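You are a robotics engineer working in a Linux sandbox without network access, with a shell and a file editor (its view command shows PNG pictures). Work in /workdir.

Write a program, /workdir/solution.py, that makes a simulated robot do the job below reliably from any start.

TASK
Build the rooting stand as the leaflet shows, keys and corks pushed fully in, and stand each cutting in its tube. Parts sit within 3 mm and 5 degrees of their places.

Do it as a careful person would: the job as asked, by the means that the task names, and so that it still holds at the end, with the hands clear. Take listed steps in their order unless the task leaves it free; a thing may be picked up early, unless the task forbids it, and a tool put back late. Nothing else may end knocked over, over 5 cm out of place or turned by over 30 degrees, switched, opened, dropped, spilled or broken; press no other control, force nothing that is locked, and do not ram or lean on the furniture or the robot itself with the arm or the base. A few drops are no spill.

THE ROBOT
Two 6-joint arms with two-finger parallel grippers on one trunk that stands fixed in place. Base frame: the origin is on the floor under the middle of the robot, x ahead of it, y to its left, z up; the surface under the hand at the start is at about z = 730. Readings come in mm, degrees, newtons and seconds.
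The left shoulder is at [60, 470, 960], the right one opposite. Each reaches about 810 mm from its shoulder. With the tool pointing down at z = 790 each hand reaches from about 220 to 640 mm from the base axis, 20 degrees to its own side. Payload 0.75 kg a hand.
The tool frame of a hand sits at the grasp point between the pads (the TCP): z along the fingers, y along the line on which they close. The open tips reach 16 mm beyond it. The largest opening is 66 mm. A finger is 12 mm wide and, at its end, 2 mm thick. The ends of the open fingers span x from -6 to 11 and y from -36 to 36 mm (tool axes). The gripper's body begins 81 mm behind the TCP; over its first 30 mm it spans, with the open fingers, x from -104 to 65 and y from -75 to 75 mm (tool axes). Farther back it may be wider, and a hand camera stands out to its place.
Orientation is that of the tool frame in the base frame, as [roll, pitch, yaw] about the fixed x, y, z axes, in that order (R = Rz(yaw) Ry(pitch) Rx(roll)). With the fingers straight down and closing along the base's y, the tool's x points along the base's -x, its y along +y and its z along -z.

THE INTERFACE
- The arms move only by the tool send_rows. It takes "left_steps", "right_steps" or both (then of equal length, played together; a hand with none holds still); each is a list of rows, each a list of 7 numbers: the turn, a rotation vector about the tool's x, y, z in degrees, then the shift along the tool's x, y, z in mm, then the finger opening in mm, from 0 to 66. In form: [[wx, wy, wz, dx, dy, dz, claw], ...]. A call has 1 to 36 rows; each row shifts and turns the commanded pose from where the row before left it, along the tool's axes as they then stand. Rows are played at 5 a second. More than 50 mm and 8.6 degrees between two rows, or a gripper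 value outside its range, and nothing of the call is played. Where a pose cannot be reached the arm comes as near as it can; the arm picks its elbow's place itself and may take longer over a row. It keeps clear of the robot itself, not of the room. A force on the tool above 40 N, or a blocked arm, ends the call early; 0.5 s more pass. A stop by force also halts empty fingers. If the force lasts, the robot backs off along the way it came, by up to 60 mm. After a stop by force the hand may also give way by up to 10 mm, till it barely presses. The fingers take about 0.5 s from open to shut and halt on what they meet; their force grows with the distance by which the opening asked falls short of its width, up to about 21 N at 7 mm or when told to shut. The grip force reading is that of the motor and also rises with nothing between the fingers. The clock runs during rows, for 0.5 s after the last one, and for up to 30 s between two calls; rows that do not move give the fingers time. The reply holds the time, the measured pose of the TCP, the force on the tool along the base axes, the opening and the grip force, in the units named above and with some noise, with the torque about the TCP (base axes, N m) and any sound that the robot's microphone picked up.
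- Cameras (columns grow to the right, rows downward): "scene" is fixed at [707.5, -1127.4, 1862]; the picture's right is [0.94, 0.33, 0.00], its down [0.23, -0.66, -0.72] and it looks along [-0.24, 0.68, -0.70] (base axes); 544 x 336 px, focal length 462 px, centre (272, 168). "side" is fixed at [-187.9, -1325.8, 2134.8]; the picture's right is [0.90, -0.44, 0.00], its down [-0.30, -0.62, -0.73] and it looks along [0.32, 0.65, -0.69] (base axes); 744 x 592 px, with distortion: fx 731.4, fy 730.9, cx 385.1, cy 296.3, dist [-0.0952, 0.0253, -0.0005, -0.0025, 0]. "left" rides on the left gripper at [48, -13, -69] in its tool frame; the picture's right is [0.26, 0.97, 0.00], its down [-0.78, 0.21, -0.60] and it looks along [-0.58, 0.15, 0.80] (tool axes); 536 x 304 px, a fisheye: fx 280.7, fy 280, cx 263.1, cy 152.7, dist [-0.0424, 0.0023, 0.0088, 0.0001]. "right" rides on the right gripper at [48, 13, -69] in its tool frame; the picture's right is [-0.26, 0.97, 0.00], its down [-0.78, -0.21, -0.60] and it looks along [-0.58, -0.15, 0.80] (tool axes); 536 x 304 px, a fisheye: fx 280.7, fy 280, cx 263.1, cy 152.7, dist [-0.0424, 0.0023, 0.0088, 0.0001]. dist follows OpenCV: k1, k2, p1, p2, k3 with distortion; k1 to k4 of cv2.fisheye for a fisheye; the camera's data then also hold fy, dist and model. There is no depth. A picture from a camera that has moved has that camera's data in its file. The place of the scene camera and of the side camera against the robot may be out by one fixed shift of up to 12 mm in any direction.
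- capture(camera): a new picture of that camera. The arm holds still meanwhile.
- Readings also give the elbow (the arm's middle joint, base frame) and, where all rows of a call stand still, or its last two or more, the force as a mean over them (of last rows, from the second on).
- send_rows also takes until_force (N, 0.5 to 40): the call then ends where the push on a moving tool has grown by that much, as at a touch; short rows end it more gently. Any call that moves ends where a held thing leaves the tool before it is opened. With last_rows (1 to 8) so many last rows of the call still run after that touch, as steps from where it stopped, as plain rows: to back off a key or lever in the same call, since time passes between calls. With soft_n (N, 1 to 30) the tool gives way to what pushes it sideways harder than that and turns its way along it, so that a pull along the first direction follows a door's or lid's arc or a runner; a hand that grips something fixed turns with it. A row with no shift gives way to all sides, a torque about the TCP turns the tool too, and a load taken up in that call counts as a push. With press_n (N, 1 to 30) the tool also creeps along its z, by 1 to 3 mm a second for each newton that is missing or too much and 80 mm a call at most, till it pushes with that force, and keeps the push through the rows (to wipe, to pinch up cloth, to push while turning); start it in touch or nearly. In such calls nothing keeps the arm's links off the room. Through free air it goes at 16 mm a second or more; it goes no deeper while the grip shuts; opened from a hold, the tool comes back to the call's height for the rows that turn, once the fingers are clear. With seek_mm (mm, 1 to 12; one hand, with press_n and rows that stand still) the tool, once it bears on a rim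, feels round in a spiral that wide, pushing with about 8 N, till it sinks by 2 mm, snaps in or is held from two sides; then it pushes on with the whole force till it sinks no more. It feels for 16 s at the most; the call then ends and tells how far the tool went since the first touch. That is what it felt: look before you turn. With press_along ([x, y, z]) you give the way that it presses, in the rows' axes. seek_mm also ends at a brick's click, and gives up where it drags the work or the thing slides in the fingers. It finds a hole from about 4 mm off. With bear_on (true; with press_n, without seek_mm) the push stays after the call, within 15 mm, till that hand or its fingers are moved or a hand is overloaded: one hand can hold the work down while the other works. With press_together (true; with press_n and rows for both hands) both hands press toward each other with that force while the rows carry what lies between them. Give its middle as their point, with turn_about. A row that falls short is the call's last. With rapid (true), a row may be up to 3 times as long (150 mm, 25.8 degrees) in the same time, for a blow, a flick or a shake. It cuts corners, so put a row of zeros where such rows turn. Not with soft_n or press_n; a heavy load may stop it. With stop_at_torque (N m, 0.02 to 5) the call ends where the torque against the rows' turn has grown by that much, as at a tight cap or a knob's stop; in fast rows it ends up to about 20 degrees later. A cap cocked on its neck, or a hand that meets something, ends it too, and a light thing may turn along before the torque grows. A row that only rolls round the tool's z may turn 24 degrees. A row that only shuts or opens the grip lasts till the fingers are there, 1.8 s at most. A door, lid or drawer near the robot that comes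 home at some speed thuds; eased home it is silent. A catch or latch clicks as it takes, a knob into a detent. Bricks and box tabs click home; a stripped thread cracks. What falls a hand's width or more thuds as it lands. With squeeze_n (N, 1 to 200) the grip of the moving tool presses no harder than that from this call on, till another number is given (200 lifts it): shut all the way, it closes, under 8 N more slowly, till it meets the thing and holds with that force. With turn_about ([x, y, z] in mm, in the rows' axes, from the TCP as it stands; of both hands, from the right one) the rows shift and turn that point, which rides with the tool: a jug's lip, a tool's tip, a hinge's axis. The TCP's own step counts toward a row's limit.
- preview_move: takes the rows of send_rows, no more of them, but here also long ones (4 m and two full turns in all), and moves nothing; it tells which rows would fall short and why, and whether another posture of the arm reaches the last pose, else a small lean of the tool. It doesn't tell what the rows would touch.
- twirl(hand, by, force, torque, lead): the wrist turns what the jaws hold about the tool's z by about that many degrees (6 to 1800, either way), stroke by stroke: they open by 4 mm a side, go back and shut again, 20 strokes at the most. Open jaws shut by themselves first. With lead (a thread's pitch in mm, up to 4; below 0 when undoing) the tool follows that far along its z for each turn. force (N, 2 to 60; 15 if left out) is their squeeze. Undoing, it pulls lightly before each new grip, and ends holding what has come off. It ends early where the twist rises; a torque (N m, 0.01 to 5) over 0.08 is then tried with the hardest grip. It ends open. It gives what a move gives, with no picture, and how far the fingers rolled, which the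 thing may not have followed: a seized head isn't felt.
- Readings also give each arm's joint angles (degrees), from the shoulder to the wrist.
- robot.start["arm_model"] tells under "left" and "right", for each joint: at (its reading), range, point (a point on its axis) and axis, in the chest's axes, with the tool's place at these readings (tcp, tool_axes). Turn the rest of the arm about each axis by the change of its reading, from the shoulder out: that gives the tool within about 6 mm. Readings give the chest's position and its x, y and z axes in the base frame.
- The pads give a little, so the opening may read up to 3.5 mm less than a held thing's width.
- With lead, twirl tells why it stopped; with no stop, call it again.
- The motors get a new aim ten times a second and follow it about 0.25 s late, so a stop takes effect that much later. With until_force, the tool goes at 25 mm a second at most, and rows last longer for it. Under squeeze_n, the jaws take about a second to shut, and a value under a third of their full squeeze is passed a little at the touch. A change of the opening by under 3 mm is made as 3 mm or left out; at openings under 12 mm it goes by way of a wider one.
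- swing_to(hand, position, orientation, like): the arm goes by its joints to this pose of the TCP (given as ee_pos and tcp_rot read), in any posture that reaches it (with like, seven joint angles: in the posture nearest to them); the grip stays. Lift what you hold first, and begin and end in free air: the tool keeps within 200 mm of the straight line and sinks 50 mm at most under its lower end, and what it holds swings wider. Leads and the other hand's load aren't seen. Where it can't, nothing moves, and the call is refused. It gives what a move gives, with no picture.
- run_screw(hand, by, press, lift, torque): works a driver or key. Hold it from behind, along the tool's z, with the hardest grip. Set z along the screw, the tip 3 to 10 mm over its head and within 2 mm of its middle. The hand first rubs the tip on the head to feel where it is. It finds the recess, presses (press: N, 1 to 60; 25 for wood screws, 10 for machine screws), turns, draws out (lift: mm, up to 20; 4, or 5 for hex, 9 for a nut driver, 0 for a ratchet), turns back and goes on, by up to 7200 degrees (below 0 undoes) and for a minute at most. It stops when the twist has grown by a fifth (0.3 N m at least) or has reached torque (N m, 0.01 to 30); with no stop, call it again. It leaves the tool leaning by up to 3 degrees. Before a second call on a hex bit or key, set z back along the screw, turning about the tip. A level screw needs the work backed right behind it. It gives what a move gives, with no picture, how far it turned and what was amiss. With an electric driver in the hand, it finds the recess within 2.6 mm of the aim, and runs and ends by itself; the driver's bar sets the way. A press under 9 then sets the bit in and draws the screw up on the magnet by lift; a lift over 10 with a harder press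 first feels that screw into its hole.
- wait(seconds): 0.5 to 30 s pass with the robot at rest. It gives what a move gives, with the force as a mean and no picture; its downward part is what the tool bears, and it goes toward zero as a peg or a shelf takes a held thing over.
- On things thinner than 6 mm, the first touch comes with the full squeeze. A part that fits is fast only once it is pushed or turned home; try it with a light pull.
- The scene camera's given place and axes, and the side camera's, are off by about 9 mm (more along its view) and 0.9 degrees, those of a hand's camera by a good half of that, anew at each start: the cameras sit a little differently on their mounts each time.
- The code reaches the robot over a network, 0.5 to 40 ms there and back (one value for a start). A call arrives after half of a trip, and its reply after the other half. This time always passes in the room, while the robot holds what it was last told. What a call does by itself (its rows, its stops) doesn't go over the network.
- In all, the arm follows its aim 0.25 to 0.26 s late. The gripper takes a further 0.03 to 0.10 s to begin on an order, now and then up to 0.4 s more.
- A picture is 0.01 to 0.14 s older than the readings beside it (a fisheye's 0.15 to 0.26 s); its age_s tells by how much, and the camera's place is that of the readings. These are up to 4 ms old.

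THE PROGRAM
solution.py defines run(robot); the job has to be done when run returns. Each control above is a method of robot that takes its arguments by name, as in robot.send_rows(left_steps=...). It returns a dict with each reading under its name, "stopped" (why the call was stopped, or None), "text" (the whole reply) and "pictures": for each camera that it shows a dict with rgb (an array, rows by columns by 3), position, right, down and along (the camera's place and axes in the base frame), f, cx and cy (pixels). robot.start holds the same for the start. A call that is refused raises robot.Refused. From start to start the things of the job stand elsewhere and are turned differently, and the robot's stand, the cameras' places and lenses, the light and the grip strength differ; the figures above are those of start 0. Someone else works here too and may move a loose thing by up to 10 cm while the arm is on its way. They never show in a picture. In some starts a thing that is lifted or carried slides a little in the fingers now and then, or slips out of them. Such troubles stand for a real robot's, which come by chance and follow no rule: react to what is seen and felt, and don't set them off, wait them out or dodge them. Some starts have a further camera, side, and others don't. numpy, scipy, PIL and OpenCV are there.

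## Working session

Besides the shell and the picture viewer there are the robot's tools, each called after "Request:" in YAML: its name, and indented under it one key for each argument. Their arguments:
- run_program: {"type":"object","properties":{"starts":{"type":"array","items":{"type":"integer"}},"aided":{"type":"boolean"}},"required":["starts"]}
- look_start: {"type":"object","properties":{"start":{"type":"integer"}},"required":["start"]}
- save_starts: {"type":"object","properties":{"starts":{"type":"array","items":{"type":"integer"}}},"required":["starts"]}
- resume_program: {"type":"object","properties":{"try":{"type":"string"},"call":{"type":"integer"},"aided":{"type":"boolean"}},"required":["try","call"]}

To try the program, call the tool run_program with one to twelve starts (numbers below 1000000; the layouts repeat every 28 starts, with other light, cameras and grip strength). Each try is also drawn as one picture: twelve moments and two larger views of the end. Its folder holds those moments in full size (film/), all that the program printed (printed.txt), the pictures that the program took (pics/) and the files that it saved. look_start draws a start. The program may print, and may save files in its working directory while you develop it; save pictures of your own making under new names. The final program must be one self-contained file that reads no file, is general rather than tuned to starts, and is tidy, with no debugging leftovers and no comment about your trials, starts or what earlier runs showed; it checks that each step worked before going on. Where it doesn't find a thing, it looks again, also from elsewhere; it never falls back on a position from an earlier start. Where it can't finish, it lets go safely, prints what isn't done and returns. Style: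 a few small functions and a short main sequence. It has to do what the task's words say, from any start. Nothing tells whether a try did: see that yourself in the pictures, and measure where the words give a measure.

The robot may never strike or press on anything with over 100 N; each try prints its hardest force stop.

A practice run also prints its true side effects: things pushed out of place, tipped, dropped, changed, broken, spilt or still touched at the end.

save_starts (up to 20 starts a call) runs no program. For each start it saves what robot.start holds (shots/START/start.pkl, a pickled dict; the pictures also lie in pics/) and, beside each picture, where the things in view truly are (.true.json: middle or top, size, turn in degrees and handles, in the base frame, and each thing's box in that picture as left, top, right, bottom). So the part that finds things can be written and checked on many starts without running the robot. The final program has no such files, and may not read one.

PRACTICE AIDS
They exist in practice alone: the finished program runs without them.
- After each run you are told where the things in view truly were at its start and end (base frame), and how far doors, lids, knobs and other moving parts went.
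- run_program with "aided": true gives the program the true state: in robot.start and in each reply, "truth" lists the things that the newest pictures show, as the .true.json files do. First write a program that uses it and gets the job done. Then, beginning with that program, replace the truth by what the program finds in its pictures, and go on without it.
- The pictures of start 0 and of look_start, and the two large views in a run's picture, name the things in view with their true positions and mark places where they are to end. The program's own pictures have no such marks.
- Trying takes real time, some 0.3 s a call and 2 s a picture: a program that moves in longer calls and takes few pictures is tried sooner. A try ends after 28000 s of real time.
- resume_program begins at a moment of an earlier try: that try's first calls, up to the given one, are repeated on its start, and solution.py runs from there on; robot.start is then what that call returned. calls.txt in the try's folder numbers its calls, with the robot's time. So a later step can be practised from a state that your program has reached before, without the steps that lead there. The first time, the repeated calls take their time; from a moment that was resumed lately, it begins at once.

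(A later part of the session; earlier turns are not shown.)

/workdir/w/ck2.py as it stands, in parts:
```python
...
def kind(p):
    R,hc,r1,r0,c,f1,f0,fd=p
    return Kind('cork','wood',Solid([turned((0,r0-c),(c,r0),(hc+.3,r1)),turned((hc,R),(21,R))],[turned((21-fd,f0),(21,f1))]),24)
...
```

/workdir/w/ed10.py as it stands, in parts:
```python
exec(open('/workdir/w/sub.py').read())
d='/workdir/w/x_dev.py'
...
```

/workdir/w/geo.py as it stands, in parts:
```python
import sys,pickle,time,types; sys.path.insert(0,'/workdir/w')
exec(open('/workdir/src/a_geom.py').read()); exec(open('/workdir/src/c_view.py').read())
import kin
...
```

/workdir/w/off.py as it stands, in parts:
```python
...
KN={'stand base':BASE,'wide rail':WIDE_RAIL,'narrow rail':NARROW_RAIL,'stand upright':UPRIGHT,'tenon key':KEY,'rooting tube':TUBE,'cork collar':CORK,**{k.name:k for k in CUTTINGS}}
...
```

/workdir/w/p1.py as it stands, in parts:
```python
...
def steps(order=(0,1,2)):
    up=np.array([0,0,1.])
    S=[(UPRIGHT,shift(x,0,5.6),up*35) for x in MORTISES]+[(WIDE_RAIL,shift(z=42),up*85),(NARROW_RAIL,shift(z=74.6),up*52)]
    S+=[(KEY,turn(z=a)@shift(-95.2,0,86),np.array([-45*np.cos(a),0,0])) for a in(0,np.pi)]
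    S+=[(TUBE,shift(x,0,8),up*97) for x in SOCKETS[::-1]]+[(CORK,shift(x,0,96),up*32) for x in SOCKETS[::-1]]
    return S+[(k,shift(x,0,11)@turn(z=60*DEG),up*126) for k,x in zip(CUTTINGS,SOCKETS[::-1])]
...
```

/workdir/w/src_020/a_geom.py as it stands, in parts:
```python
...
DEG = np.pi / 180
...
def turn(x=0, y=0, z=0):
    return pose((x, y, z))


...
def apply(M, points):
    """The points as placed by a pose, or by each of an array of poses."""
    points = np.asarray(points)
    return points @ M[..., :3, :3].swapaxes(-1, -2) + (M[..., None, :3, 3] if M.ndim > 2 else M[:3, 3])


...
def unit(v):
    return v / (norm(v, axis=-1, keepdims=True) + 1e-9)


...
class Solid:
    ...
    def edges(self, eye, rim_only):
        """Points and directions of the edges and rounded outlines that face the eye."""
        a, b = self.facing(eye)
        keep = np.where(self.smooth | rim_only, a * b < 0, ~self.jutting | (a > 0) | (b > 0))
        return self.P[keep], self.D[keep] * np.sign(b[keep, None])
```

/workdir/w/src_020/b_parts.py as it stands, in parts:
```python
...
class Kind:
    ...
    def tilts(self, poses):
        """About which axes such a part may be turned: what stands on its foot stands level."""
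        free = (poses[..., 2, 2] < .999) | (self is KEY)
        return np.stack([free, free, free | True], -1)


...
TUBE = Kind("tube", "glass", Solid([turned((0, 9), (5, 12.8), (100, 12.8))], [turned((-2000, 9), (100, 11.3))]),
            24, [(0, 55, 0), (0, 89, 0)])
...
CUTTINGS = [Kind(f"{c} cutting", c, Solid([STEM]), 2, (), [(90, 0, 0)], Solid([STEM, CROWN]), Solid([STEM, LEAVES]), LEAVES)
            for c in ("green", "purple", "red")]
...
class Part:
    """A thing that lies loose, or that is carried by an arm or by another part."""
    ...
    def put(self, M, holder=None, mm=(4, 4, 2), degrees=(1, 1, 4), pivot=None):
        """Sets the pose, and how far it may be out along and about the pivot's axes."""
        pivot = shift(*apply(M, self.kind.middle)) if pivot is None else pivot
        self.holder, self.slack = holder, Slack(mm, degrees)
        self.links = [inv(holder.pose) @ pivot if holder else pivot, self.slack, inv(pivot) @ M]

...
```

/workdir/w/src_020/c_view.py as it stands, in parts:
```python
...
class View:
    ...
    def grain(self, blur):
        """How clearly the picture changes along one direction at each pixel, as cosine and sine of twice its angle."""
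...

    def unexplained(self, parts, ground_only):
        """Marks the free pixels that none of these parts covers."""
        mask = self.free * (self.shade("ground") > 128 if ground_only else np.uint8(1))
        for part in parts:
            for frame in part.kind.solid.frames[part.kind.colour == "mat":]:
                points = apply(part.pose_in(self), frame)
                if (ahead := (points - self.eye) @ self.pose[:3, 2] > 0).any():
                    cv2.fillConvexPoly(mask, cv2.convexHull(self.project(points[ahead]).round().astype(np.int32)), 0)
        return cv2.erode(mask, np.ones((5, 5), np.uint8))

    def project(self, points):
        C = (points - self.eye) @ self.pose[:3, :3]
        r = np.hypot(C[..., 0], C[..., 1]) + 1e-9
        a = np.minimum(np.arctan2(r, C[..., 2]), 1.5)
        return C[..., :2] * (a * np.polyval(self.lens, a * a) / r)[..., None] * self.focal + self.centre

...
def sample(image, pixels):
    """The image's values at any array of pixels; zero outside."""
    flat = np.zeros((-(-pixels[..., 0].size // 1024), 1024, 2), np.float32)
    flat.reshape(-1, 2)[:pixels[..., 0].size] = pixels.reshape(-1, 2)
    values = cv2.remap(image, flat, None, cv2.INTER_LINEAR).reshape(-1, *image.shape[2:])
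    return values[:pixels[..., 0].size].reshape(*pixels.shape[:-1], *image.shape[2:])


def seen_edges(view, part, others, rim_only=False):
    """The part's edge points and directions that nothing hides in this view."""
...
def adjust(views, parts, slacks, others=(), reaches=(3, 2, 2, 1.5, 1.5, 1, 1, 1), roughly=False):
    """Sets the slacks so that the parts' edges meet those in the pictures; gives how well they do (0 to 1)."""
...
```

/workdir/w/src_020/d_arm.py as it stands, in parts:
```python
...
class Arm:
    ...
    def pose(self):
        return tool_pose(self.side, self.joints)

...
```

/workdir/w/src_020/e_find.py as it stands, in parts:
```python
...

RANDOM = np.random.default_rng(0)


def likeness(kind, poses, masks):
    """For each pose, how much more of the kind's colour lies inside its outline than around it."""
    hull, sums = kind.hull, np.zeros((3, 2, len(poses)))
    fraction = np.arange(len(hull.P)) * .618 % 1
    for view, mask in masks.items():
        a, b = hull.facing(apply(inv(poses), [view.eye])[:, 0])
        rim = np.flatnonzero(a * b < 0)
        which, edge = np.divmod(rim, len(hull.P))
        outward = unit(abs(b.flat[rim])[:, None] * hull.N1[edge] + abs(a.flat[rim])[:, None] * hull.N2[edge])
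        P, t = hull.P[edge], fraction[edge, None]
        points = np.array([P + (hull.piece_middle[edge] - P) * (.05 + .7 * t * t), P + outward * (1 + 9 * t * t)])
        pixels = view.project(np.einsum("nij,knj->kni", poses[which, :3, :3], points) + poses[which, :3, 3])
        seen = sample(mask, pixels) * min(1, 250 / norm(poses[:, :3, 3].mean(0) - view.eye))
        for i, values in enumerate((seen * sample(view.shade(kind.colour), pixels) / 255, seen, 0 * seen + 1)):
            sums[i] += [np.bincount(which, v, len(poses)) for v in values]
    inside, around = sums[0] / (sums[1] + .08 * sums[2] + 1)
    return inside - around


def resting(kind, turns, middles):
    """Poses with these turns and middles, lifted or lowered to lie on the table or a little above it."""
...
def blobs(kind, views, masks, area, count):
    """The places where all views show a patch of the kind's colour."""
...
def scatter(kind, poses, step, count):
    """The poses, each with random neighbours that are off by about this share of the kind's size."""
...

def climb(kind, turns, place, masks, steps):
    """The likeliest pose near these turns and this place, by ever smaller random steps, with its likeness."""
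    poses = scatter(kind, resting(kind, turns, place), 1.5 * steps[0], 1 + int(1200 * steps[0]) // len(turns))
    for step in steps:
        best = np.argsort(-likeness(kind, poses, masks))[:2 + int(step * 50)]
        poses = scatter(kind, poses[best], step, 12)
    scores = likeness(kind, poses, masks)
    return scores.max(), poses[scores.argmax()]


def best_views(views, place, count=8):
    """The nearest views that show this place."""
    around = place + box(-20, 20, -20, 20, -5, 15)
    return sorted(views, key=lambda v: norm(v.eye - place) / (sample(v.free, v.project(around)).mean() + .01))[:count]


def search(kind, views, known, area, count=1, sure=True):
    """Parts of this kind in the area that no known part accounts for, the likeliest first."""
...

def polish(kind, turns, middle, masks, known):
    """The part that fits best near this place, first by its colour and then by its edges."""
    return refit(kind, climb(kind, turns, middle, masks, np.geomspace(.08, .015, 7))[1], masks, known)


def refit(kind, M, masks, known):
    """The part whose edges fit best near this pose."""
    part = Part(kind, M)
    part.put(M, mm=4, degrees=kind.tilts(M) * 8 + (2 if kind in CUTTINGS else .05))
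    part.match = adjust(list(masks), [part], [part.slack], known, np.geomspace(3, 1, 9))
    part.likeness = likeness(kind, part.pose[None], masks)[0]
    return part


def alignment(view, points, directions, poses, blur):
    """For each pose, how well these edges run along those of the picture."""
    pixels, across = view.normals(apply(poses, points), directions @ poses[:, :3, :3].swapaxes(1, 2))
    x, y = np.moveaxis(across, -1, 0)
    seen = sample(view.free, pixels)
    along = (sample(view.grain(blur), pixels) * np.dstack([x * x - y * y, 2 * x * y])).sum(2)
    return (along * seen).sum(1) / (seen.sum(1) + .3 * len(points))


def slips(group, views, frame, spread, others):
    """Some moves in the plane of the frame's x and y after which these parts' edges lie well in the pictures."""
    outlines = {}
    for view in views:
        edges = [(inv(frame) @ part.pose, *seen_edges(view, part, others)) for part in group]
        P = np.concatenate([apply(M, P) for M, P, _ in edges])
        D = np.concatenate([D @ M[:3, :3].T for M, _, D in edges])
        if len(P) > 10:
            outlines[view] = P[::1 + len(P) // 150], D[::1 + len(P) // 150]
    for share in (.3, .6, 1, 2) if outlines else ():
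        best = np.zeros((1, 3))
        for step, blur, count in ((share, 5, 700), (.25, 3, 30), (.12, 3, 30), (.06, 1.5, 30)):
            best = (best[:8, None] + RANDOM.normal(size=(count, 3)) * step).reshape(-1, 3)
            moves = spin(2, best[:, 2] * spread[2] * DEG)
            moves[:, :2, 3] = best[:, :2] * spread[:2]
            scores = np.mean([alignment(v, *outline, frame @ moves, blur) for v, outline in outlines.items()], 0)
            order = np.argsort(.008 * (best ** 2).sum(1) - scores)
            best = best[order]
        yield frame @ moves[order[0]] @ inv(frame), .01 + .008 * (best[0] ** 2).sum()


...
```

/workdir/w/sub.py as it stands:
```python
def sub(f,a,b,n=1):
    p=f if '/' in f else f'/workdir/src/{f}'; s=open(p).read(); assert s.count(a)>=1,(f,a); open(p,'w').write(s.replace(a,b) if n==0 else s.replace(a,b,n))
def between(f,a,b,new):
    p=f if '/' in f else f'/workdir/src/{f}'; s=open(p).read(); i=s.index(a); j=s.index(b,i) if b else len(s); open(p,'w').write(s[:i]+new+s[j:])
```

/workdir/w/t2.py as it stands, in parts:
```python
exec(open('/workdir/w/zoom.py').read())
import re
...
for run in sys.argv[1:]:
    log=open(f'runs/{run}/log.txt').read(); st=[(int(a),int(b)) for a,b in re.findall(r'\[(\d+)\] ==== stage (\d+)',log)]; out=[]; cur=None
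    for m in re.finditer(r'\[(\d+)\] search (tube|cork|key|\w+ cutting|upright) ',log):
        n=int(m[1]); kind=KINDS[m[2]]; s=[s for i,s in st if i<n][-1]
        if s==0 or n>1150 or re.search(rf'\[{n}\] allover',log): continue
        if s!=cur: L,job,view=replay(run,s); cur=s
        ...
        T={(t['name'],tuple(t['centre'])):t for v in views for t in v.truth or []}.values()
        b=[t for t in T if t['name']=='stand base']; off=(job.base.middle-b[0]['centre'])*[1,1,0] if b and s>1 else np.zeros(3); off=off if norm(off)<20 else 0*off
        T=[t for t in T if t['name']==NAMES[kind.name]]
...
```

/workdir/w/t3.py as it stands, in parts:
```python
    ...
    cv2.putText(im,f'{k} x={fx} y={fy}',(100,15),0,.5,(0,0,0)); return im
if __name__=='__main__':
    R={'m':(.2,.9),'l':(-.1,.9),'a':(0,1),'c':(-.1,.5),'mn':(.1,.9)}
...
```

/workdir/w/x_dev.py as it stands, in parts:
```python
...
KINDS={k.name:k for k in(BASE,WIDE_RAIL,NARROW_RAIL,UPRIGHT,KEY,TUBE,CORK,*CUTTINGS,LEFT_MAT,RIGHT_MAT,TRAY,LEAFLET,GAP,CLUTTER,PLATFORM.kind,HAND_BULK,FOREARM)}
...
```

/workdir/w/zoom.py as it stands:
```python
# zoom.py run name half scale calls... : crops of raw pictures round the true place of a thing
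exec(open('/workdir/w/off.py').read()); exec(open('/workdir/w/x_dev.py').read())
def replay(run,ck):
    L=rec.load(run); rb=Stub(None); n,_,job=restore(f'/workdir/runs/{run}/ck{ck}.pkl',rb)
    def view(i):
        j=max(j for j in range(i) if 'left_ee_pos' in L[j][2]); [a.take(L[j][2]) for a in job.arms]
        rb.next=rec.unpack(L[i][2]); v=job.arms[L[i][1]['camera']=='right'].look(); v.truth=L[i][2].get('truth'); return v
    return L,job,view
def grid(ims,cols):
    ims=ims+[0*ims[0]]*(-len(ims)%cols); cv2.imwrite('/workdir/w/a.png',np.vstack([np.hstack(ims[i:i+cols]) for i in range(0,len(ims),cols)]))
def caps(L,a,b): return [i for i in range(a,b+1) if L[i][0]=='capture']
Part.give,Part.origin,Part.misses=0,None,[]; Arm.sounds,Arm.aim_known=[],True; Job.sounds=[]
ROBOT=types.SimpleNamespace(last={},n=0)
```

View /workdir/w/a.png

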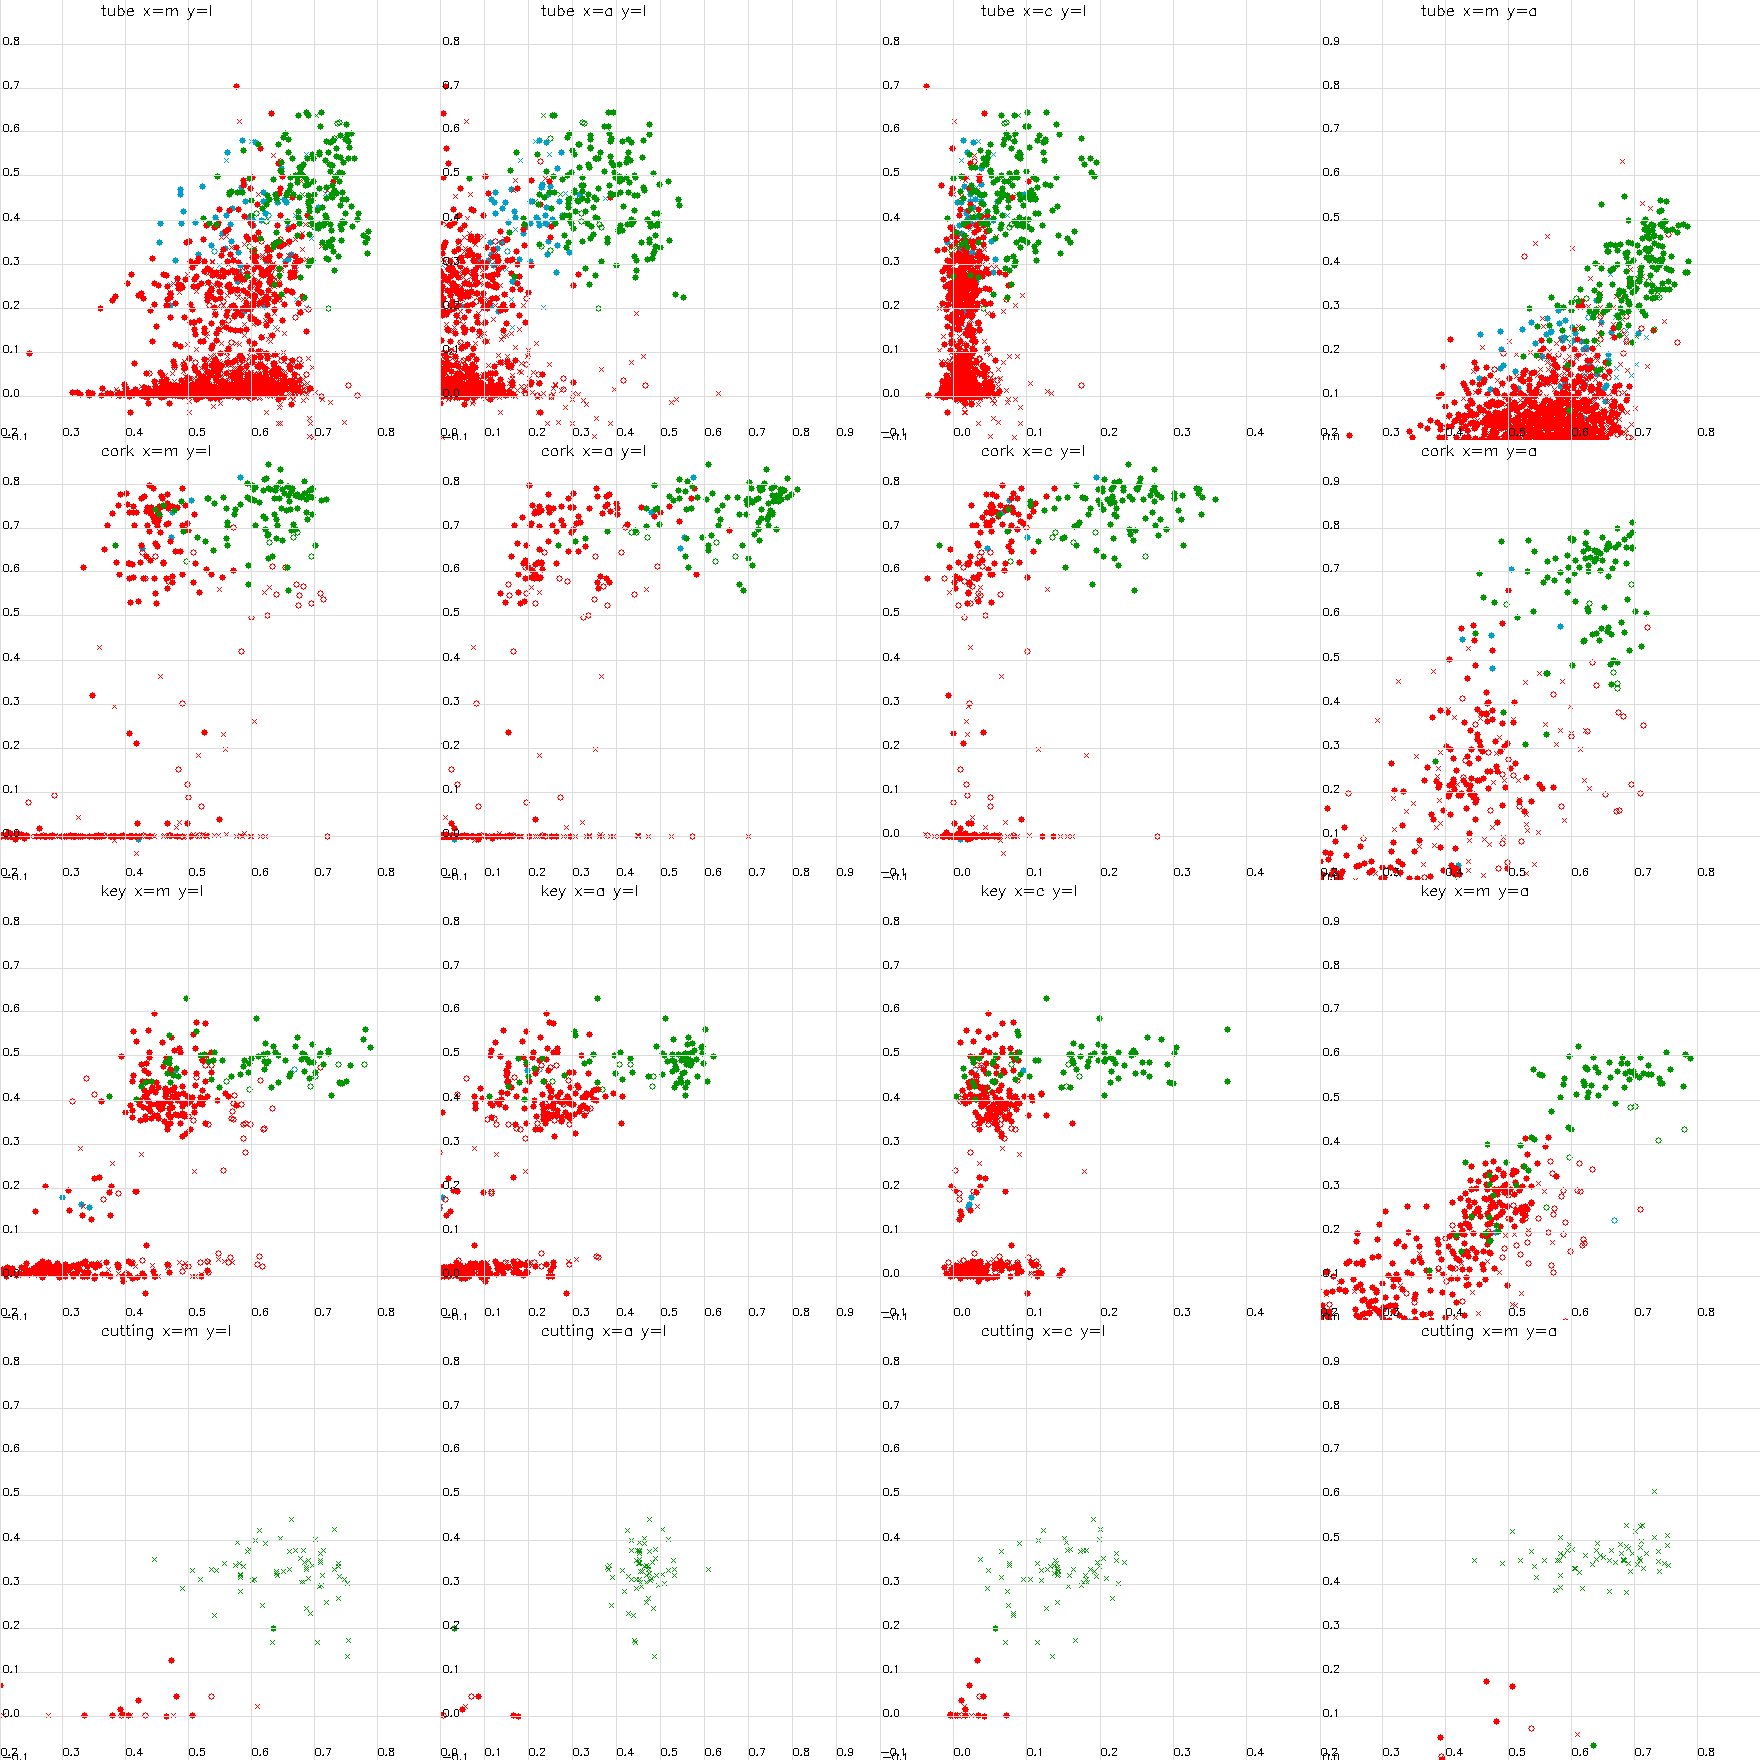

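```bash
cd /workdir; cat > w/t4.py <<'E'
__name__='x'; exec(open('/workdir/w/t3.py').read())
import collections
for c in C:
    ok=~np.isnan(c['al']); n=np.array(c['ns'])[ok]; c['w']=(np.array(c['al'])[ok]*n).sum()/(n.sum()+10)
for k in('tube','cork','key','cutting'):
  G=collections.defaultdict(list)
  for c in C:
    if c['k']==k: G[c['run'],c['n'],c['which']].append(c)
  for name,f in(('m+l',lambda c:c['m']+c['l']),('a',lambda c:c['a']),('w',lambda c:c['w']),('w+.5l',lambda c:c['w']+.5*c['l']),('w+l',lambda c:c['w']+c['l']),('w+.5l+.5m',lambda c:c['w']+.5*c['l']+.5*c['m']),('w+l+m',lambda c:c['w']+c['l']+c['m'])):
    P=[];N=[];wrong=0
    for g in G.values():
        g=[c for c in g if c['l']>.12] 
        if not g: continue
        b=max(g,key=f); has=any(c['y']==1 for c in g)
        if b['y']==1: P.append(f(b))
        elif b['y']==0: N.append(f(b)); wrong+=has
    print(k,name,len(P),'wrong pick',wrong,'pos low',np.sort(P)[:8].round(2),'neg high',np.sort(N)[::-1][:8].round(2))
print()
G=collections.defaultdict(list)
for c in C:
    if c['k']=='tube' and c['l']>.12: G[c['run'],c['n'],c['which']].append(c)
f=lambda c:c['w']+.5*c['l']+.5*c['m']
for key,g in G.items():
    b=max(g,key=f)
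    if (b['y']!=1 and f(b)>.6) or (b['y']==1 and f(b)<.76): print(key,b['y'],b['far'],f"{f(b):.2f} w{b['w']:.2f} l{b['l']:.2f} m{b['m']:.2f} d{b['d']:.0f} tilt{b['tilt']:.0f} dt{b['dt']:.0f} room{b['room']:.0f}",b['pose'][:3,3].round(),b['ns'])
E
python3 w/t4.py 2>&1 | grep -v Warn
```

```text
tube m+l 86 wrong pick 3 pos low [0.91 0.92 0.94 0.95 0.99 1.   1.   1.03] neg high [1.28 1.18 1.15 1.1  1.05 1.03 1.01 0.99]
tube a 89 wrong pick 1 pos low [0.19 0.25 0.26 0.27 0.28 0.28 0.29 0.29] neg high [0.45 0.25 0.24 0.22 0.21 0.2  0.19 0.18]
tube w 89 wrong pick 1 pos low [0.19 0.25 0.25 0.27 0.28 0.28 0.28 0.29] neg high [0.41 0.25 0.24 0.23 0.21 0.2  0.19 0.17]
tube w+.5l 90 wrong pick 0 pos low [0.38 0.41 0.45 0.46 0.46 0.46 0.48 0.48] neg high [0.51 0.45 0.44 0.38 0.37 0.36 0.35 0.32]
tube w+l 89 wrong pick 0 pos low [0.55 0.58 0.58 0.62 0.63 0.64 0.69 0.69] neg high [0.71 0.69 0.63 0.6  0.6  0.57 0.5  0.48]
tube w+.5l+.5m 91 wrong pick 0 pos low [0.65 0.71 0.78 0.78 0.8  0.8  0.81 0.82] neg high [0.78 0.77 0.74 0.7  0.68 0.66 0.64 0.63]
tube w+l+m 91 wrong pick 0 pos low [1.12 1.18 1.23 1.26 1.27 1.27 1.31 1.34] neg high [1.3  1.29 1.28 1.25 1.21 1.15 1.14 1.09]
cork m+l 92 wrong pick 1 pos low [1.12 1.17 1.18 1.19 1.19 1.2  1.21 1.22] neg high [1.26 1.26 1.25 1.22 1.22 1.19 1.17 1.14]
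cork a 93 wrong pick 0 pos low [0.27 0.31 0.33 0.38 0.44 0.44 0.45 0.47] neg high [0.58 0.49 0.47 0.44 0.38 0.38 0.38 0.37]
cork w 93 wrong pick 0 pos low [0.26 0.31 0.35 0.38 0.42 0.43 0.44 0.46] neg high [0.57 0.48 0.45 0.43 0.38 0.37 0.37 0.37]
cork w+.5l 92 wrong pick 1 pos low [0.64 0.69 0.72 0.77 0.77 0.78 0.8  0.81] neg high [0.86 0.78 0.73 0.7  0.67 0.66 0.65 0.65]
cork w+l 92 wrong pick 1 pos low [0.98 1.03 1.07 1.11 1.12 1.13 1.14 1.15] neg high [1.16 1.09 1.01 0.98 0.95 0.95 0.95 0.95]
cork w+.5l+.5m 92 wrong pick 1 pos low [0.91 0.97 0.97 1.09 1.11 1.11 1.12 1.13] neg high [1.11 1.1  1.02 1.   0.99 0.97 0.96 0.9 ]
cork w+l+m 92 wrong pick 1 pos low [1.5  1.56 1.59 1.72 1.73 1.77 1.78 1.78] neg high [1.72 1.65 1.62 1.61 1.59 1.57 1.56 1.45]
key m+l 64 wrong pick 1 pos low [0.87 0.95 0.98 0.98 1.02 1.02 1.02 1.02] neg high [1.1  1.09 1.06 1.05 1.01 0.98 0.96 0.94]
key a 65 wrong pick 0 pos low [0.33 0.34 0.35 0.36 0.36 0.37 0.4  0.4 ] neg high [0.34 0.34 0.29 0.27 0.26 0.26 0.24 0.19]
key w 65 wrong pick 0 pos low [0.32 0.33 0.34 0.34 0.35 0.35 0.38 0.39] neg high [0.33 0.32 0.29 0.27 0.26 0.25 0.25 0.15]
key w+.5l 65 wrong pick 0 pos low [0.56 0.56 0.57 0.57 0.6  0.62 0.63 0.63] neg high [0.61 0.55 0.54 0.51 0.5  0.46 0.42 0.33]
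key w+l 65 wrong pick 0 pos low [0.78 0.79 0.8  0.81 0.85 0.85 0.85 0.87] neg high [0.88 0.82 0.82 0.76 0.74 0.65 0.58 0.5 ]
key w+.5l+.5m 65 wrong pick 0 pos low [0.78 0.8  0.84 0.85 0.86 0.86 0.89 0.9 ] neg high [0.86 0.81 0.8  0.78 0.77 0.75 0.72 0.63]
key w+l+m 65 wrong pick 0 pos low [1.22 1.27 1.32 1.35 1.37 1.37 1.39 1.4 ] neg high [1.39 1.35 1.33 1.3  1.27 1.22 1.18 1.1 ]
cutting m+l 67 wrong pick 0 pos low [0.77 0.78 0.8  0.8  0.83 0.83 0.84 0.86] neg high [0.6]
cutting a 67 wrong pick 0 pos low [0.03 0.38 0.38 0.39 0.39 0.39 0.41 0.42] neg high [-0.04]
cutting w 67 wrong pick 0 pos low [0.03 0.37 0.37 0.38 0.38 0.39 0.4  0.41] neg high [-0.04]
cutting w+.5l 67 wrong pick 0 pos low [0.13 0.51 0.52 0.52 0.52 0.53 0.53 0.54] neg high [0.02]
cutting w+l 67 wrong pick 0 pos low [0.23 0.6  0.6  0.6  0.61 0.64 0.65 0.66] neg high [0.09]
cutting w+.5l+.5m 67 wrong pick 0 pos low [0.45 0.81 0.82 0.83 0.83 0.83 0.83 0.84] neg high [0.26]
cutting w+l+m 67 wrong pick 0 pos low [0.86 1.2  1.21 1.23 1.24 1.26 1.27 1.27] neg high [0.56]

('017_start34', 331, 'tube') 0 False 0.74 w0.20 l0.49 m0.59 d21 tilt63 dt27 room0 [312. 197. 738.] [157, 157, 155]
('017_start30', 700, 'own') -1 False 0.60 w0.15 l0.29 m0.62 d13 tilt0 dt0 room-6 [ 367. -105.  744.] [142, 138, 128]
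('017_start51', 101, 'own') -1 False 0.84 w0.25 l0.46 m0.72 d10 tilt82 dt8 room-9 [384. -94. 742.] [87, 141, 130]
('017_start51', 682, 'own') -1 False 0.61 w0.14 l0.29 m0.67 d15 tilt0 dt0 room-6 [ 434. -139.  743.] [107, 144, 123]
('020_start81', 523, 'own') 1 True 0.71 w0.25 l0.33 m0.61 d5 tilt0 dt0 room7 [ 381. -162.  741.] [155, 155, 155]
('020_start81', 529, 'own') 1 False 0.65 w0.19 l0.39 m0.54 d8 tilt0 dt0 room6 [ 382. -161.  744.] [155, 155, 151]
('020_start81', 946, 'own') 0 True 0.64 w0.14 l0.35 m0.65 d409 tilt90 dt90 room-2 [610. 406. 741.] [157, 113, 143]
('020_start81', 952, 'own') 0 False 0.66 w0.06 l0.62 m0.58 d510 tilt41 dt41 room-6 [710. 477. 739.] [153, 136, 155]
('020_start81', 972, 'own') 0 False 0.68 w0.10 l0.50 m0.65 d496 tilt96 dt96 room2 [680. 483. 754.] [144, 152, 140]
('017_start32', 886, 'tube') 0 True 0.78 w0.41 l0.19 m0.54 d471 tilt59 dt59 room-12 [ 872. -178.  752.] [0, 0, 122]
('020_start70', 56, 'own') -1 False 0.71 w0.17 l0.38 m0.70 d6 tilt93 dt21 room-8 [ 518. -153.  759.] [131, 133, 133]
('020_start70', 783, 'tube') 0 False 0.77 w0.25 l0.38 m0.67 d26 tilt35 dt54 room4 [ 566. -122.  737.] [132, 117, 150]
('017_start41', 896, 'tube') 0 False 0.70 w0.19 l0.39 m0.64 d999 tilt0 dt99 room-1 [275.  21. 745.] [154, 154, 104]
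('017_start41', 908, 'tube') 0 False 0.63 w0.24 l0.24 m0.55 d100 tilt83 dt83 room12 [289.  22. 758.] [89, 20, 117]
```

```bash
cd /workdir; cp -r src w/src_020b; python3 - <<'E'
exec(open('/workdir/w/sub.py').read())
sub('src/e_find.py','''def likeness(kind, poses, masks):
    """For each pose, how much more of the kind's colour lies inside its outline than around it."""
    hull, sums = kind.hull, np.zeros((3, 2, len(poses)))''','''def likeness(kind, poses, masks, blur=0):
    """For each pose, how much more of the kind's colour lies inside its outline than around it.

    With a blur, it also counts how well the outline runs along the pictures' edges.
    """
    hull, sums, along = kind.hull, np.zeros((3, 2, len(poses))), 0''')
sub('src/e_find.py','''        pixels = view.project(np.einsum("nij,knj->kni", poses[which, :3, :3], points) + poses[which, :3, 3])
''','''        if blur:
            points = np.r_[points, [P, P + hull.D[edge]]]
        pixels = view.project(np.einsum("nij,knj->kni", poses[which, :3, :3], points) + poses[which, :3, 3])
        if blur:
            along += np.bincount(which, view.runs_along(pixels[2], unit(pixels[3] - pixels[2]), blur), len(poses))
        pixels = pixels[:2]
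''')
sub('src/e_find.py','''    return inside - around
''','''    return inside - around + SHARP * along / (sums[2, 0] + 1)
''')
sub('src/e_find.py','RANDOM = np.random.default_rng(0)\n','RANDOM = np.random.default_rng(0)\nSHARP = 2\n')
between('src/e_find.py','def climb(','def best_views','''def climb(kind, turns, place, masks, steps, blur=0):
    """The likeliest pose near these turns and this place, by ever smaller random steps, with its likeness."""
    poses = scatter(kind, resting(kind, turns, place), 1.5 * steps[0], 1 + int(1200 * steps[0]) // len(turns))
    for step in steps:
        best = np.argsort(-likeness(kind, poses, masks, blur))[:2 + int(step * 50)]
        poses = scatter(kind, poses[best], step, 12)
    scores = likeness(kind, poses, masks, blur)
    return scores.max(), poses[scores.argmax()]


''')
E
cat w/sub.py; grep -n "def best_views" -B4 -A3 src/e_find.py
```

```text
def sub(f,a,b,n=1):
    p=f if '/' in f else f'/workdir/src/{f}'; s=open(p).read(); assert s.count(a)>=1,(f,a); open(p,'w').write(s.replace(a,b) if n==0 else s.replace(a,b,n))
def between(f,a,b,new):
    p=f if '/' in f else f'/workdir/src/{f}'; s=open(p).read(); i=s.index(a); j=s.index(b,i) if b else len(s); open(p,'w').write(s[:i]+new+s[j:])
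82-    scores = likeness(kind, poses, masks, blur)
83-    return scores.max(), poses[scores.argmax()]
84-
85-
86:def best_views(views, place, count=8):
87-    """The nearest views that show this place."""
88-    around = place + box(-20, 20, -20, 20, -5, 15)
89-    return sorted(views, key=lambda v: norm(v.eye - place) / (sample(v.free, v.project(around)).mean() + .01))[:count]
```

```bash
cd /workdir; python3 - <<'E'
exec(open('/workdir/w/sub.py').read())
sub('src/c_view.py','''    def unexplained(''','''    def runs_along(self, pixels, next_pixels, blur):
        """How well the picture's edges run from each pixel toward the next (-1 to 1)."""
        x, y = np.moveaxis(unit(next_pixels - pixels), -1, 0)
        return (sample(self.grain(blur), pixels) * np.stack([y * y - x * x, -2 * x * y], -1)).sum(-1) * sample(self.free, pixels)

    def unexplained(''')
sub('src/e_find.py','view.runs_along(pixels[2], unit(pixels[3] - pixels[2]), blur)','view.runs_along(*pixels[2:], blur)')
between('src/e_find.py','def alignment(','def slips(','''def alignment(view, points, directions, poses, blur):
    """For each pose, how well these edges run along those of the picture."""
    pixels, next_pixels = (view.project(apply(poses, P)) for P in (points, points + .2 * directions))
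    return view.runs_along(pixels, next_pixels, blur).sum(1) / (sample(view.free, pixels).sum(1) + .3 * len(points) + 1e-9)


''')
between('src/e_find.py','def polish(','def alignment(','''def polish(kind, turns, middle, masks, known):
    """The part that fits best near this place, first by its colour and then by its edges."""
    return refit(kind, climb(kind, turns, middle, masks, np.geomspace(.08, .015, 7), BLUR)[1], masks, known)


def refit(kind, M, masks, known):
    """The part whose edges fit best near this pose, with a score for how well the pictures bear it out."""
    part = Part(kind, M)
    part.put(M, mm=4, degrees=kind.tilts(M) * 8 + (2 if kind in CUTTINGS else .05))
    part.match = adjust(list(masks), [part], [part.slack], known, np.geomspace(3, 1, 9))
    part.likeness = likeness(kind, part.pose[None], masks)[0]
    edges = {v: seen_edges(v, part, [part, *known]) for v in masks}
    along = sum(len(P) * alignment(v, P, D, part.pose[None], 1.5)[0] for v, (P, D) in edges.items() if len(P))
    part.along = 1.3 * along / (10 + sum(len(P) for P, _ in edges.values()))
    part.score = part.along + (part.match + part.likeness) / 2
    return part


''')
sub('src/e_find.py','SHARP = 2\n','SHARP = 2\nBLUR = 3\n')
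E
cat > w/t5.py <<'E'
exec(open('/workdir/w/zoom.py').read())
import re
NAMES={k.name:n for n,k in KN.items()}
def centre(p): return p.middle if p.kind not in CUTTINGS else apply(p.pose,(p.kind.bulk.low+p.kind.bulk.high)/2)
def looks(run,pattern):
    log=open(f'runs/{run}/log.txt').read(); st=[(int(a),int(b)) for a,b in re.findall(r'\[(\d+)\] ==== stage (\d+)',log)]; cur=None
    for m in re.finditer(rf'\[(\d+)\] search ({pattern}) ',log):
        n=int(m[1]); kind=KINDS[m[2]]; s=[s for i,s in st if i<n][-1]
        if s==0 or n>900 or re.search(rf'\[{n}\] allover',log): continue
        if s!=cur: L,job,view=replay(run,s); cur=s
        views=[view(i) for i in caps(L,n-7,n)[-3:]]
        if len(views)<2: continue
        A=[np.eye(3)-np.outer(d,d) for d in (v.pose[:3,:3]@unit(np.array([0,-.3,1])) for v in views)]; place=np.linalg.solve(sum(A),sum(a@v.eye for a,v in zip(A,views)))
        far=np.mean([norm(v.eye-place) for v in views])>320
        T={(t['name'],tuple(t['centre'])):t for v in views for t in v.truth or []}.values()
        b=[t for t in T if t['name']=='stand base']; off=(job.base.middle-b[0]['centre'])*[1,1,0] if b and s>1 else np.zeros(3); off=off if norm(off)<20 else 0*off
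        T=[dict(t,centre=t['centre']+off) for t in T if t['name']==NAMES[kind.name]]
        drop=[p for p in job.parts if p.kind is kind and not p.holder and (norm(p.middle-place)<25 or not any(norm(centre(p)-t['centre'])<22 for t in T))]
        yield n,kind,views,place,far,[p for p in job.parts if p not in drop],T
def verdict(p,T):
    t=min(T,key=lambda t:norm(centre(p)-t['centre']),default=None); tilt=np.arccos(np.clip(p.pose[2,2],-1,1))/DEG
    return (norm(centre(p)-t['centre']),abs(tilt-t['tilt'])) if t else(999,99)
if __name__=='__main__':
  R0=TUBE.rests; R1=np.array([turn(y=a*DEG) for a in(0,50,70,89)])
  for run in sys.argv[1:]:
    for n,k,views,place,far,others,T in looks(run,'tube'):
        masks={v:v.unexplained(others,True) for v in views}; x,y,_=place; reach=140 if far else 35
        if far or not any(norm(t['centre']-place)<35 for t in T): continue
        Q=blobs(k,views,masks,(x-reach,x+reach,y-reach,y+reach),2); o=''; t=min(T,key=lambda t:norm(t['centre']-place)); Q=sorted(Q,key=lambda q:norm(q-t['centre']))[:1]
        for BLUR,SHARP,rests in((0,0,R0),(3,1,R0),(3,2.5,R0),(5,2.5,R0),(3,2.5,R1)):
            t0=time.process_time(); b=max((polish(k,h@rest,Q[0],masks,others) for rest in rests for h in np.array_split(k.headings,2)),key=lambda p:p.score)
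            d,dt=verdict(b,T); o+=f' | {b.score:.2f} {d:4.1f} {dt:2.0f} {time.process_time()-t0:.1f}'
        print(run[-2:],n,t['tilt'],o,flush=True)
E
(time w/par.sh w/t5.py 017_start30 017_start32 017_start51 017_start41 017_start46 020_start70 020_start81 020_start75 020_start83 020_start80 020_start71 020_start72) 2>&1 | tail -80
```

```text
30 378 0 | 1.04 3.2 0 1.0 | 1.06 3.0 0 .9 | 1.05 3.1 0 .8 | 1.05 3.2 0 .9 | 1.05 2.9 0 1.6
30 433 0 | 1.01 4.1 0 1.0 | 1.03 4.0 0 1.2 | 1.01 3.9 0 .9 | 1.01 3.9 0 1.0 | 1.02 3.9 0 1.2
30 485 90 | .94 7.6 1 .9 | .93 9.5 0 1.2 | .95 7.8 0 1.2 | .92 9.6 1 1.2 | .94 9.3 0 1.6
30 525 90 | 1.07 1.2 1 .9 | 1.07 1.8 1 1.2 | 1.07 2.3 1 1.2 | 1.09 1.1 0 1.2 | 1.09 2.1 1 1.6
30 655 90 | 1.03 1.9 1 .9 | 1.04 1.5 1 1.2 | 1.05 2.1 0 1.2 | 1.04 2.2 0 1.2 | .99 .6 2 1.5
30 700 0 | .81 3.3 0 1.0 | .87 1.8 0 1.2 | .69 18.9 0 1.2 | 1.04 3.6 0 1.2 | .73 17.2 15 1.3
32 56 74 | .84 7.3 0 .7 | .84 11.6 23 .9 | .86 6.8 32 .9 | .91 6.8 0 .9 | .91 6.9 0 1.2
32 577 0 | .51 52.3 79 .7 | .57 26.5 0 .9 | .93 1.5 1 1.0 | .74 6.1 10 1.1 | .94 1.7 2 1.8
32 634 0 | 1.01 1.8 1 .9 | 1.02 1.8 0 .9 | 1.02 2.1 0 .8 | 1.01 1.8 0 .9 | 1.02 1.9 0 1.1
32 690 0 | .83 2.7 0 .8 | .83 2.8 0 .9 | .84 2.7 0 .9 | .80 4.6 0 .9 | .80 4.4 0 1.2
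32 702 0 | .89 6.6 0 .7 | .98 1.7 0 1.4 | .98 1.8 0 .9 | .98 1.6 0 .9 | .99 1.6 0 1.1
51 56 90 | .98 3.0 0 .7 | .98 2.5 1 .9 | .99 2.9 1 .8 | .98 2.4 1 .9 | .98 2.4 2 1.4
51 101 74 | .80 6.4 4 1.1 | .87 5.9 27 1.3 | .93 4.0 1 1.3 | .88 5.4 1 1.2 | .91 4.6 0 1.7
51 506 0 | .61 14.9 19 1.0 | .61 27.5 0 1.3 | .59 27.6 0 1.3 | .57 28.2 0 1.3 | .63 26.9 0 1.7
51 559 0 | .87 7.7 0 1.0 | .95 1.3 0 1.4 | .95 1.2 0 1.3 | .97 1.2 0 1.2 | .97 1.3 0 1.6
51 642 90 | .97 3.4 1 1.0 | .95 3.1 1 1.2 | .97 2.3 1 1.2 | .95 2.9 0 1.2 | .96 2.7 0 1.7
51 682 0 | .62 15.1 0 1.0 | 1.02 1.9 0 1.2 | 1.00 1.8 0 .9 | 1.01 1.6 0 1.3 | 1.00 1.9 0 1.6
41 56 90 | .99 8.1 0 1.0 | .99 7.9 0 1.4 | .97 7.7 0 1.4 | .99 7.8 0 1.2 | .97 7.9 0 1.6
41 546 0 | .60 19.2 0 1.1 | .93 3.2 0 1.4 | .95 3.3 0 1.3 | .94 3.5 0 1.4 | .94 3.3 0 1.8
41 595 0 | 1.01 3.6 0 .7 | 1.03 3.6 0 .9 | 1.03 3.5 0 .9 | 1.03 3.4 0 1.0 | 1.02 3.5 0 1.3
41 644 57 | .90 9.7 11 .9 | .92 4.5 1 .9 | .92 7.0 1 .9 | .93 7.3 0 1.0 | .95 4.3 1 1.8
41 678 90 | .85 4.4 0 1.1 | .88 3.3 2 .9 | .86 2.2 1 .9 | .89 3.2 2 .9 | .89 3.2 2 1.3
46 358 0 | .62 33.1 51 .7 | .69 53.5 93 1.0 | .69 55.9 95 .9 | .69 56.8 93 .9 | .69 56.1 92 1.2
46 414 0 | .85 8.8 0 .7 | .92 1.6 0 .9 | .92 1.8 0 .9 | .92 1.7 0 .9 | .90 2.0 0 1.4
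46 473 72 | .93 2.4 1 1.0 | .93 2.6 1 1.1 | .93 2.6 0 .9 | .93 2.4 0 .9 | .95 2.8 35 1.2
46 504 90 | .98 2.4 2 .7 | 1.01 2.0 1 .9 | 1.01 2.0 1 .9 | 1.02 2.7 4 1.0 | 1.02 2.1 1 1.3
46 544 90 | .93 1.4 0 .8 | .92 1.5 0 1.0 | .94 1.7 0 1.3 | .94 1.8 1 1.0 | .93 1.9 0 1.2
46 629 90 | .95 .9 0 .7 | .97 1.0 1 .9 | .95 1.2 1 .9 | .95 1.1 0 .9 | .96 .8 0 1.2
70 56 72 | .66 6.5 20 1.0 | .86 4.1 38 1.3 | .87 4.0 36 1.3 | .87 4.2 37 1.3 | .86 3.8 37 1.7
70 427 0 | 1.06 1.7 0 1.0 | 1.05 1.7 0 1.3 | 1.06 1.7 0 1.3 | 1.05 1.7 0 1.3 | 1.06 1.7 0 1.7
70 487 90 | .93 3.1 0 1.0 | .94 3.6 0 1.3 | .94 3.3 0 1.3 | .95 3.4 0 1.4 | .94 3.7 0 1.7
70 536 0 | .98 3.0 0 1.1 | .98 2.6 0 1.4 | .98 2.6 0 1.3 | .99 2.6 1 1.4 | .97 2.6 0 1.7
70 573 0 | .62 31.3 0 1.0 | .61 28.9 0 1.3 | .61 28.6 0 1.3 | .60 28.7 0 1.3 | .60 28.2 0 1.7
81 398 0 | .77 4.4 0 1.0 | .93 2.4 0 1.1 | .92 1.8 0 .8 | .93 2.0 0 .9 | .93 1.8 0 1.2
81 410 0 | .88 .4 2 .7 | .91 1.6 0 .9 | .92 1.1 0 .9 | .92 1.0 0 1.1 | .91 1.1 0 1.3
81 416 0 | .99 1.6 0 .7 | .98 2.1 0 .9 | .99 1.7 0 .9 | .98 1.9 0 .9 | .98 1.7 0 1.1
81 468 59 | .85 1.0 3 .7 | .91 2.6 1 1.0 | .90 2.1 0 .9 | .90 2.7 0 1.3 | .91 2.1 2 1.2
81 517 90 | .78 2.7 2 .8 | .78 2.8 7 .9 | .77 2.2 4 1.0 | .82 3.1 3 1.4 | .82 2.8 3 1.8
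81 529 0 | .69 5.6 0 1.1 | .85 3.2 0 1.4 | .86 2.5 0 1.3 | .86 2.6 0 1.4 | .90 5.9 7 1.8
75 56 90 | 1.06 2.6 0 1.0 | 1.07 2.5 0 1.2 | 1.04 3.1 0 1.2 | 1.06 2.6 0 1.2 | 1.07 2.5 0 1.6
75 88 0 | 1.01 2.9 0 1.0 | 1.02 2.7 0 1.2 | 1.01 2.9 0 1.2 | 1.01 2.9 0 1.3 | 1.02 2.9 0 1.6
75 495 0 | .94 1.8 0 1.0 | .97 1.6 0 1.3 | .96 1.6 0 1.0 | .95 1.6 0 .9 | .96 1.5 0 1.1
75 541 0 | .98 3.3 0 .7 | .99 3.4 0 .9 | .98 3.5 0 .9 | .98 3.3 0 .9 | .99 3.4 0 1.7
75 596 90 | .87 1.6 1 1.4 | .88 1.4 1 1.6 | .88 1.0 0 1.6 | .87 .8 1 1.7 | .88 .9 1 2.2
75 611 90 | .90 .9 0 1.4 | .90 .7 0 1.7 | .89 .8 0 1.7 | .89 .9 0 1.5 | .89 2.7 1 1.8
75 642 90 | 1.07 .7 1 1.1 | 1.08 .6 2 1.4 | 1.04 .7 0 1.4 | 1.08 1.1 2 1.4 | 1.07 .7 0 1.8
83 391 0 | .88 2.6 0 1.1 | .91 2.4 0 1.4 | .92 2.1 0 1.3 | .91 2.0 0 1.4 | .88 2.1 0 1.8
83 449 0 | .55 13.1 0 1.1 | 1.05 2.6 0 1.4 | 1.04 2.6 0 1.4 | 1.06 2.5 0 1.5 | 1.02 2.6 0 1.9
83 499 71 | .91 3.7 1 1.2 | .91 3.8 2 1.5 | .89 3.9 1 1.4 | .90 4.2 1 1.5 | .90 3.8 1 1.9
83 533 90 | .98 .9 0 1.2 | .99 1.2 0 1.4 | .99 .8 0 1.4 | .99 2.2 1 1.5 | 1.00 1.0 0 1.9
83 565 90 | 1.02 3.8 1 1.1 | 1.02 3.7 1 1.4 | 1.02 1.0 1 1.4 | 1.01 .8 0 1.5 | 1.01 .9 1 2.1
80 381 0 | 1.12 2.9 0 1.2 | 1.13 2.7 0 1.7 | 1.14 2.6 0 1.6 | 1.13 2.7 0 1.7 | 1.14 2.7 0 2.2
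80 434 0 | .94 6.8 0 1.4 | 1.01 3.8 0 1.7 | 1.03 3.2 0 1.6 | 1.01 3.7 0 1.7 | 1.03 3.1 0 2.1
80 486 0 | 1.01 3.6 0 1.1 | 1.01 3.6 0 1.4 | 1.01 3.8 0 1.4 | 1.01 3.6 0 1.5 | 1.01 3.5 0 1.6
71 405 0 | 1.08 2.9 0 .8 | 1.07 2.9 0 .9 | 1.07 2.9 0 .9 | 1.06 3.0 0 .9 | 1.07 3.0 0 1.3
71 456 0 | .91 8.3 0 .9 | 1.00 3.6 0 .9 | .99 3.5 0 .9 | .98 3.9 0 1.1 | .99 3.5 0 1.2
71 508 47 | 1.04 3.3 1 .8 | 1.04 3.6 1 1.0 | 1.04 3.4 1 .9 | 1.03 3.6 2 1.0 | 1.04 3.6 1 1.3
71 543 90 | .94 1.0 1 .9 | .94 2.4 0 1.0 | .93 .7 1 .9 | .93 1.5 0 1.0 | .93 1.5 1 1.3
72 56 90 | .96 1.9 0 .7 | .96 1.5 0 .9 | .97 1.6 0 .9 | .98 1.2 0 1.0 | .98 1.5 0 1.4
72 469 0 | 1.04 3.1 0 1.1 | 1.04 3.0 0 1.4 | 1.04 3.0 0 1.3 | 1.04 3.0 0 1.4 | 1.04 3.0 0 1.7
72 522 90 | .97 2.9 1 1.1 | .98 2.7 1 1.4 | .98 2.7 1 1.3 | .97 2.9 1 1.4 | .99 2.8 0 1.8
72 567 53 | .90 3.6 4 1.1 | .93 7.6 10 1.4 | .93 3.0 0 1.3 | .95 2.7 1 1.4 | .95 2.6 1 1.7
72 612 0 | .70 11.6 0 1.1 | 1.03 1.0 0 1.4 | 1.02 1.7 0 1.3 | 1.02 1.3 0 1.4 | 1.01 1.0 0 1.9

real	3m20.498s
user	6m32.377s
sys	0m2.246s
```

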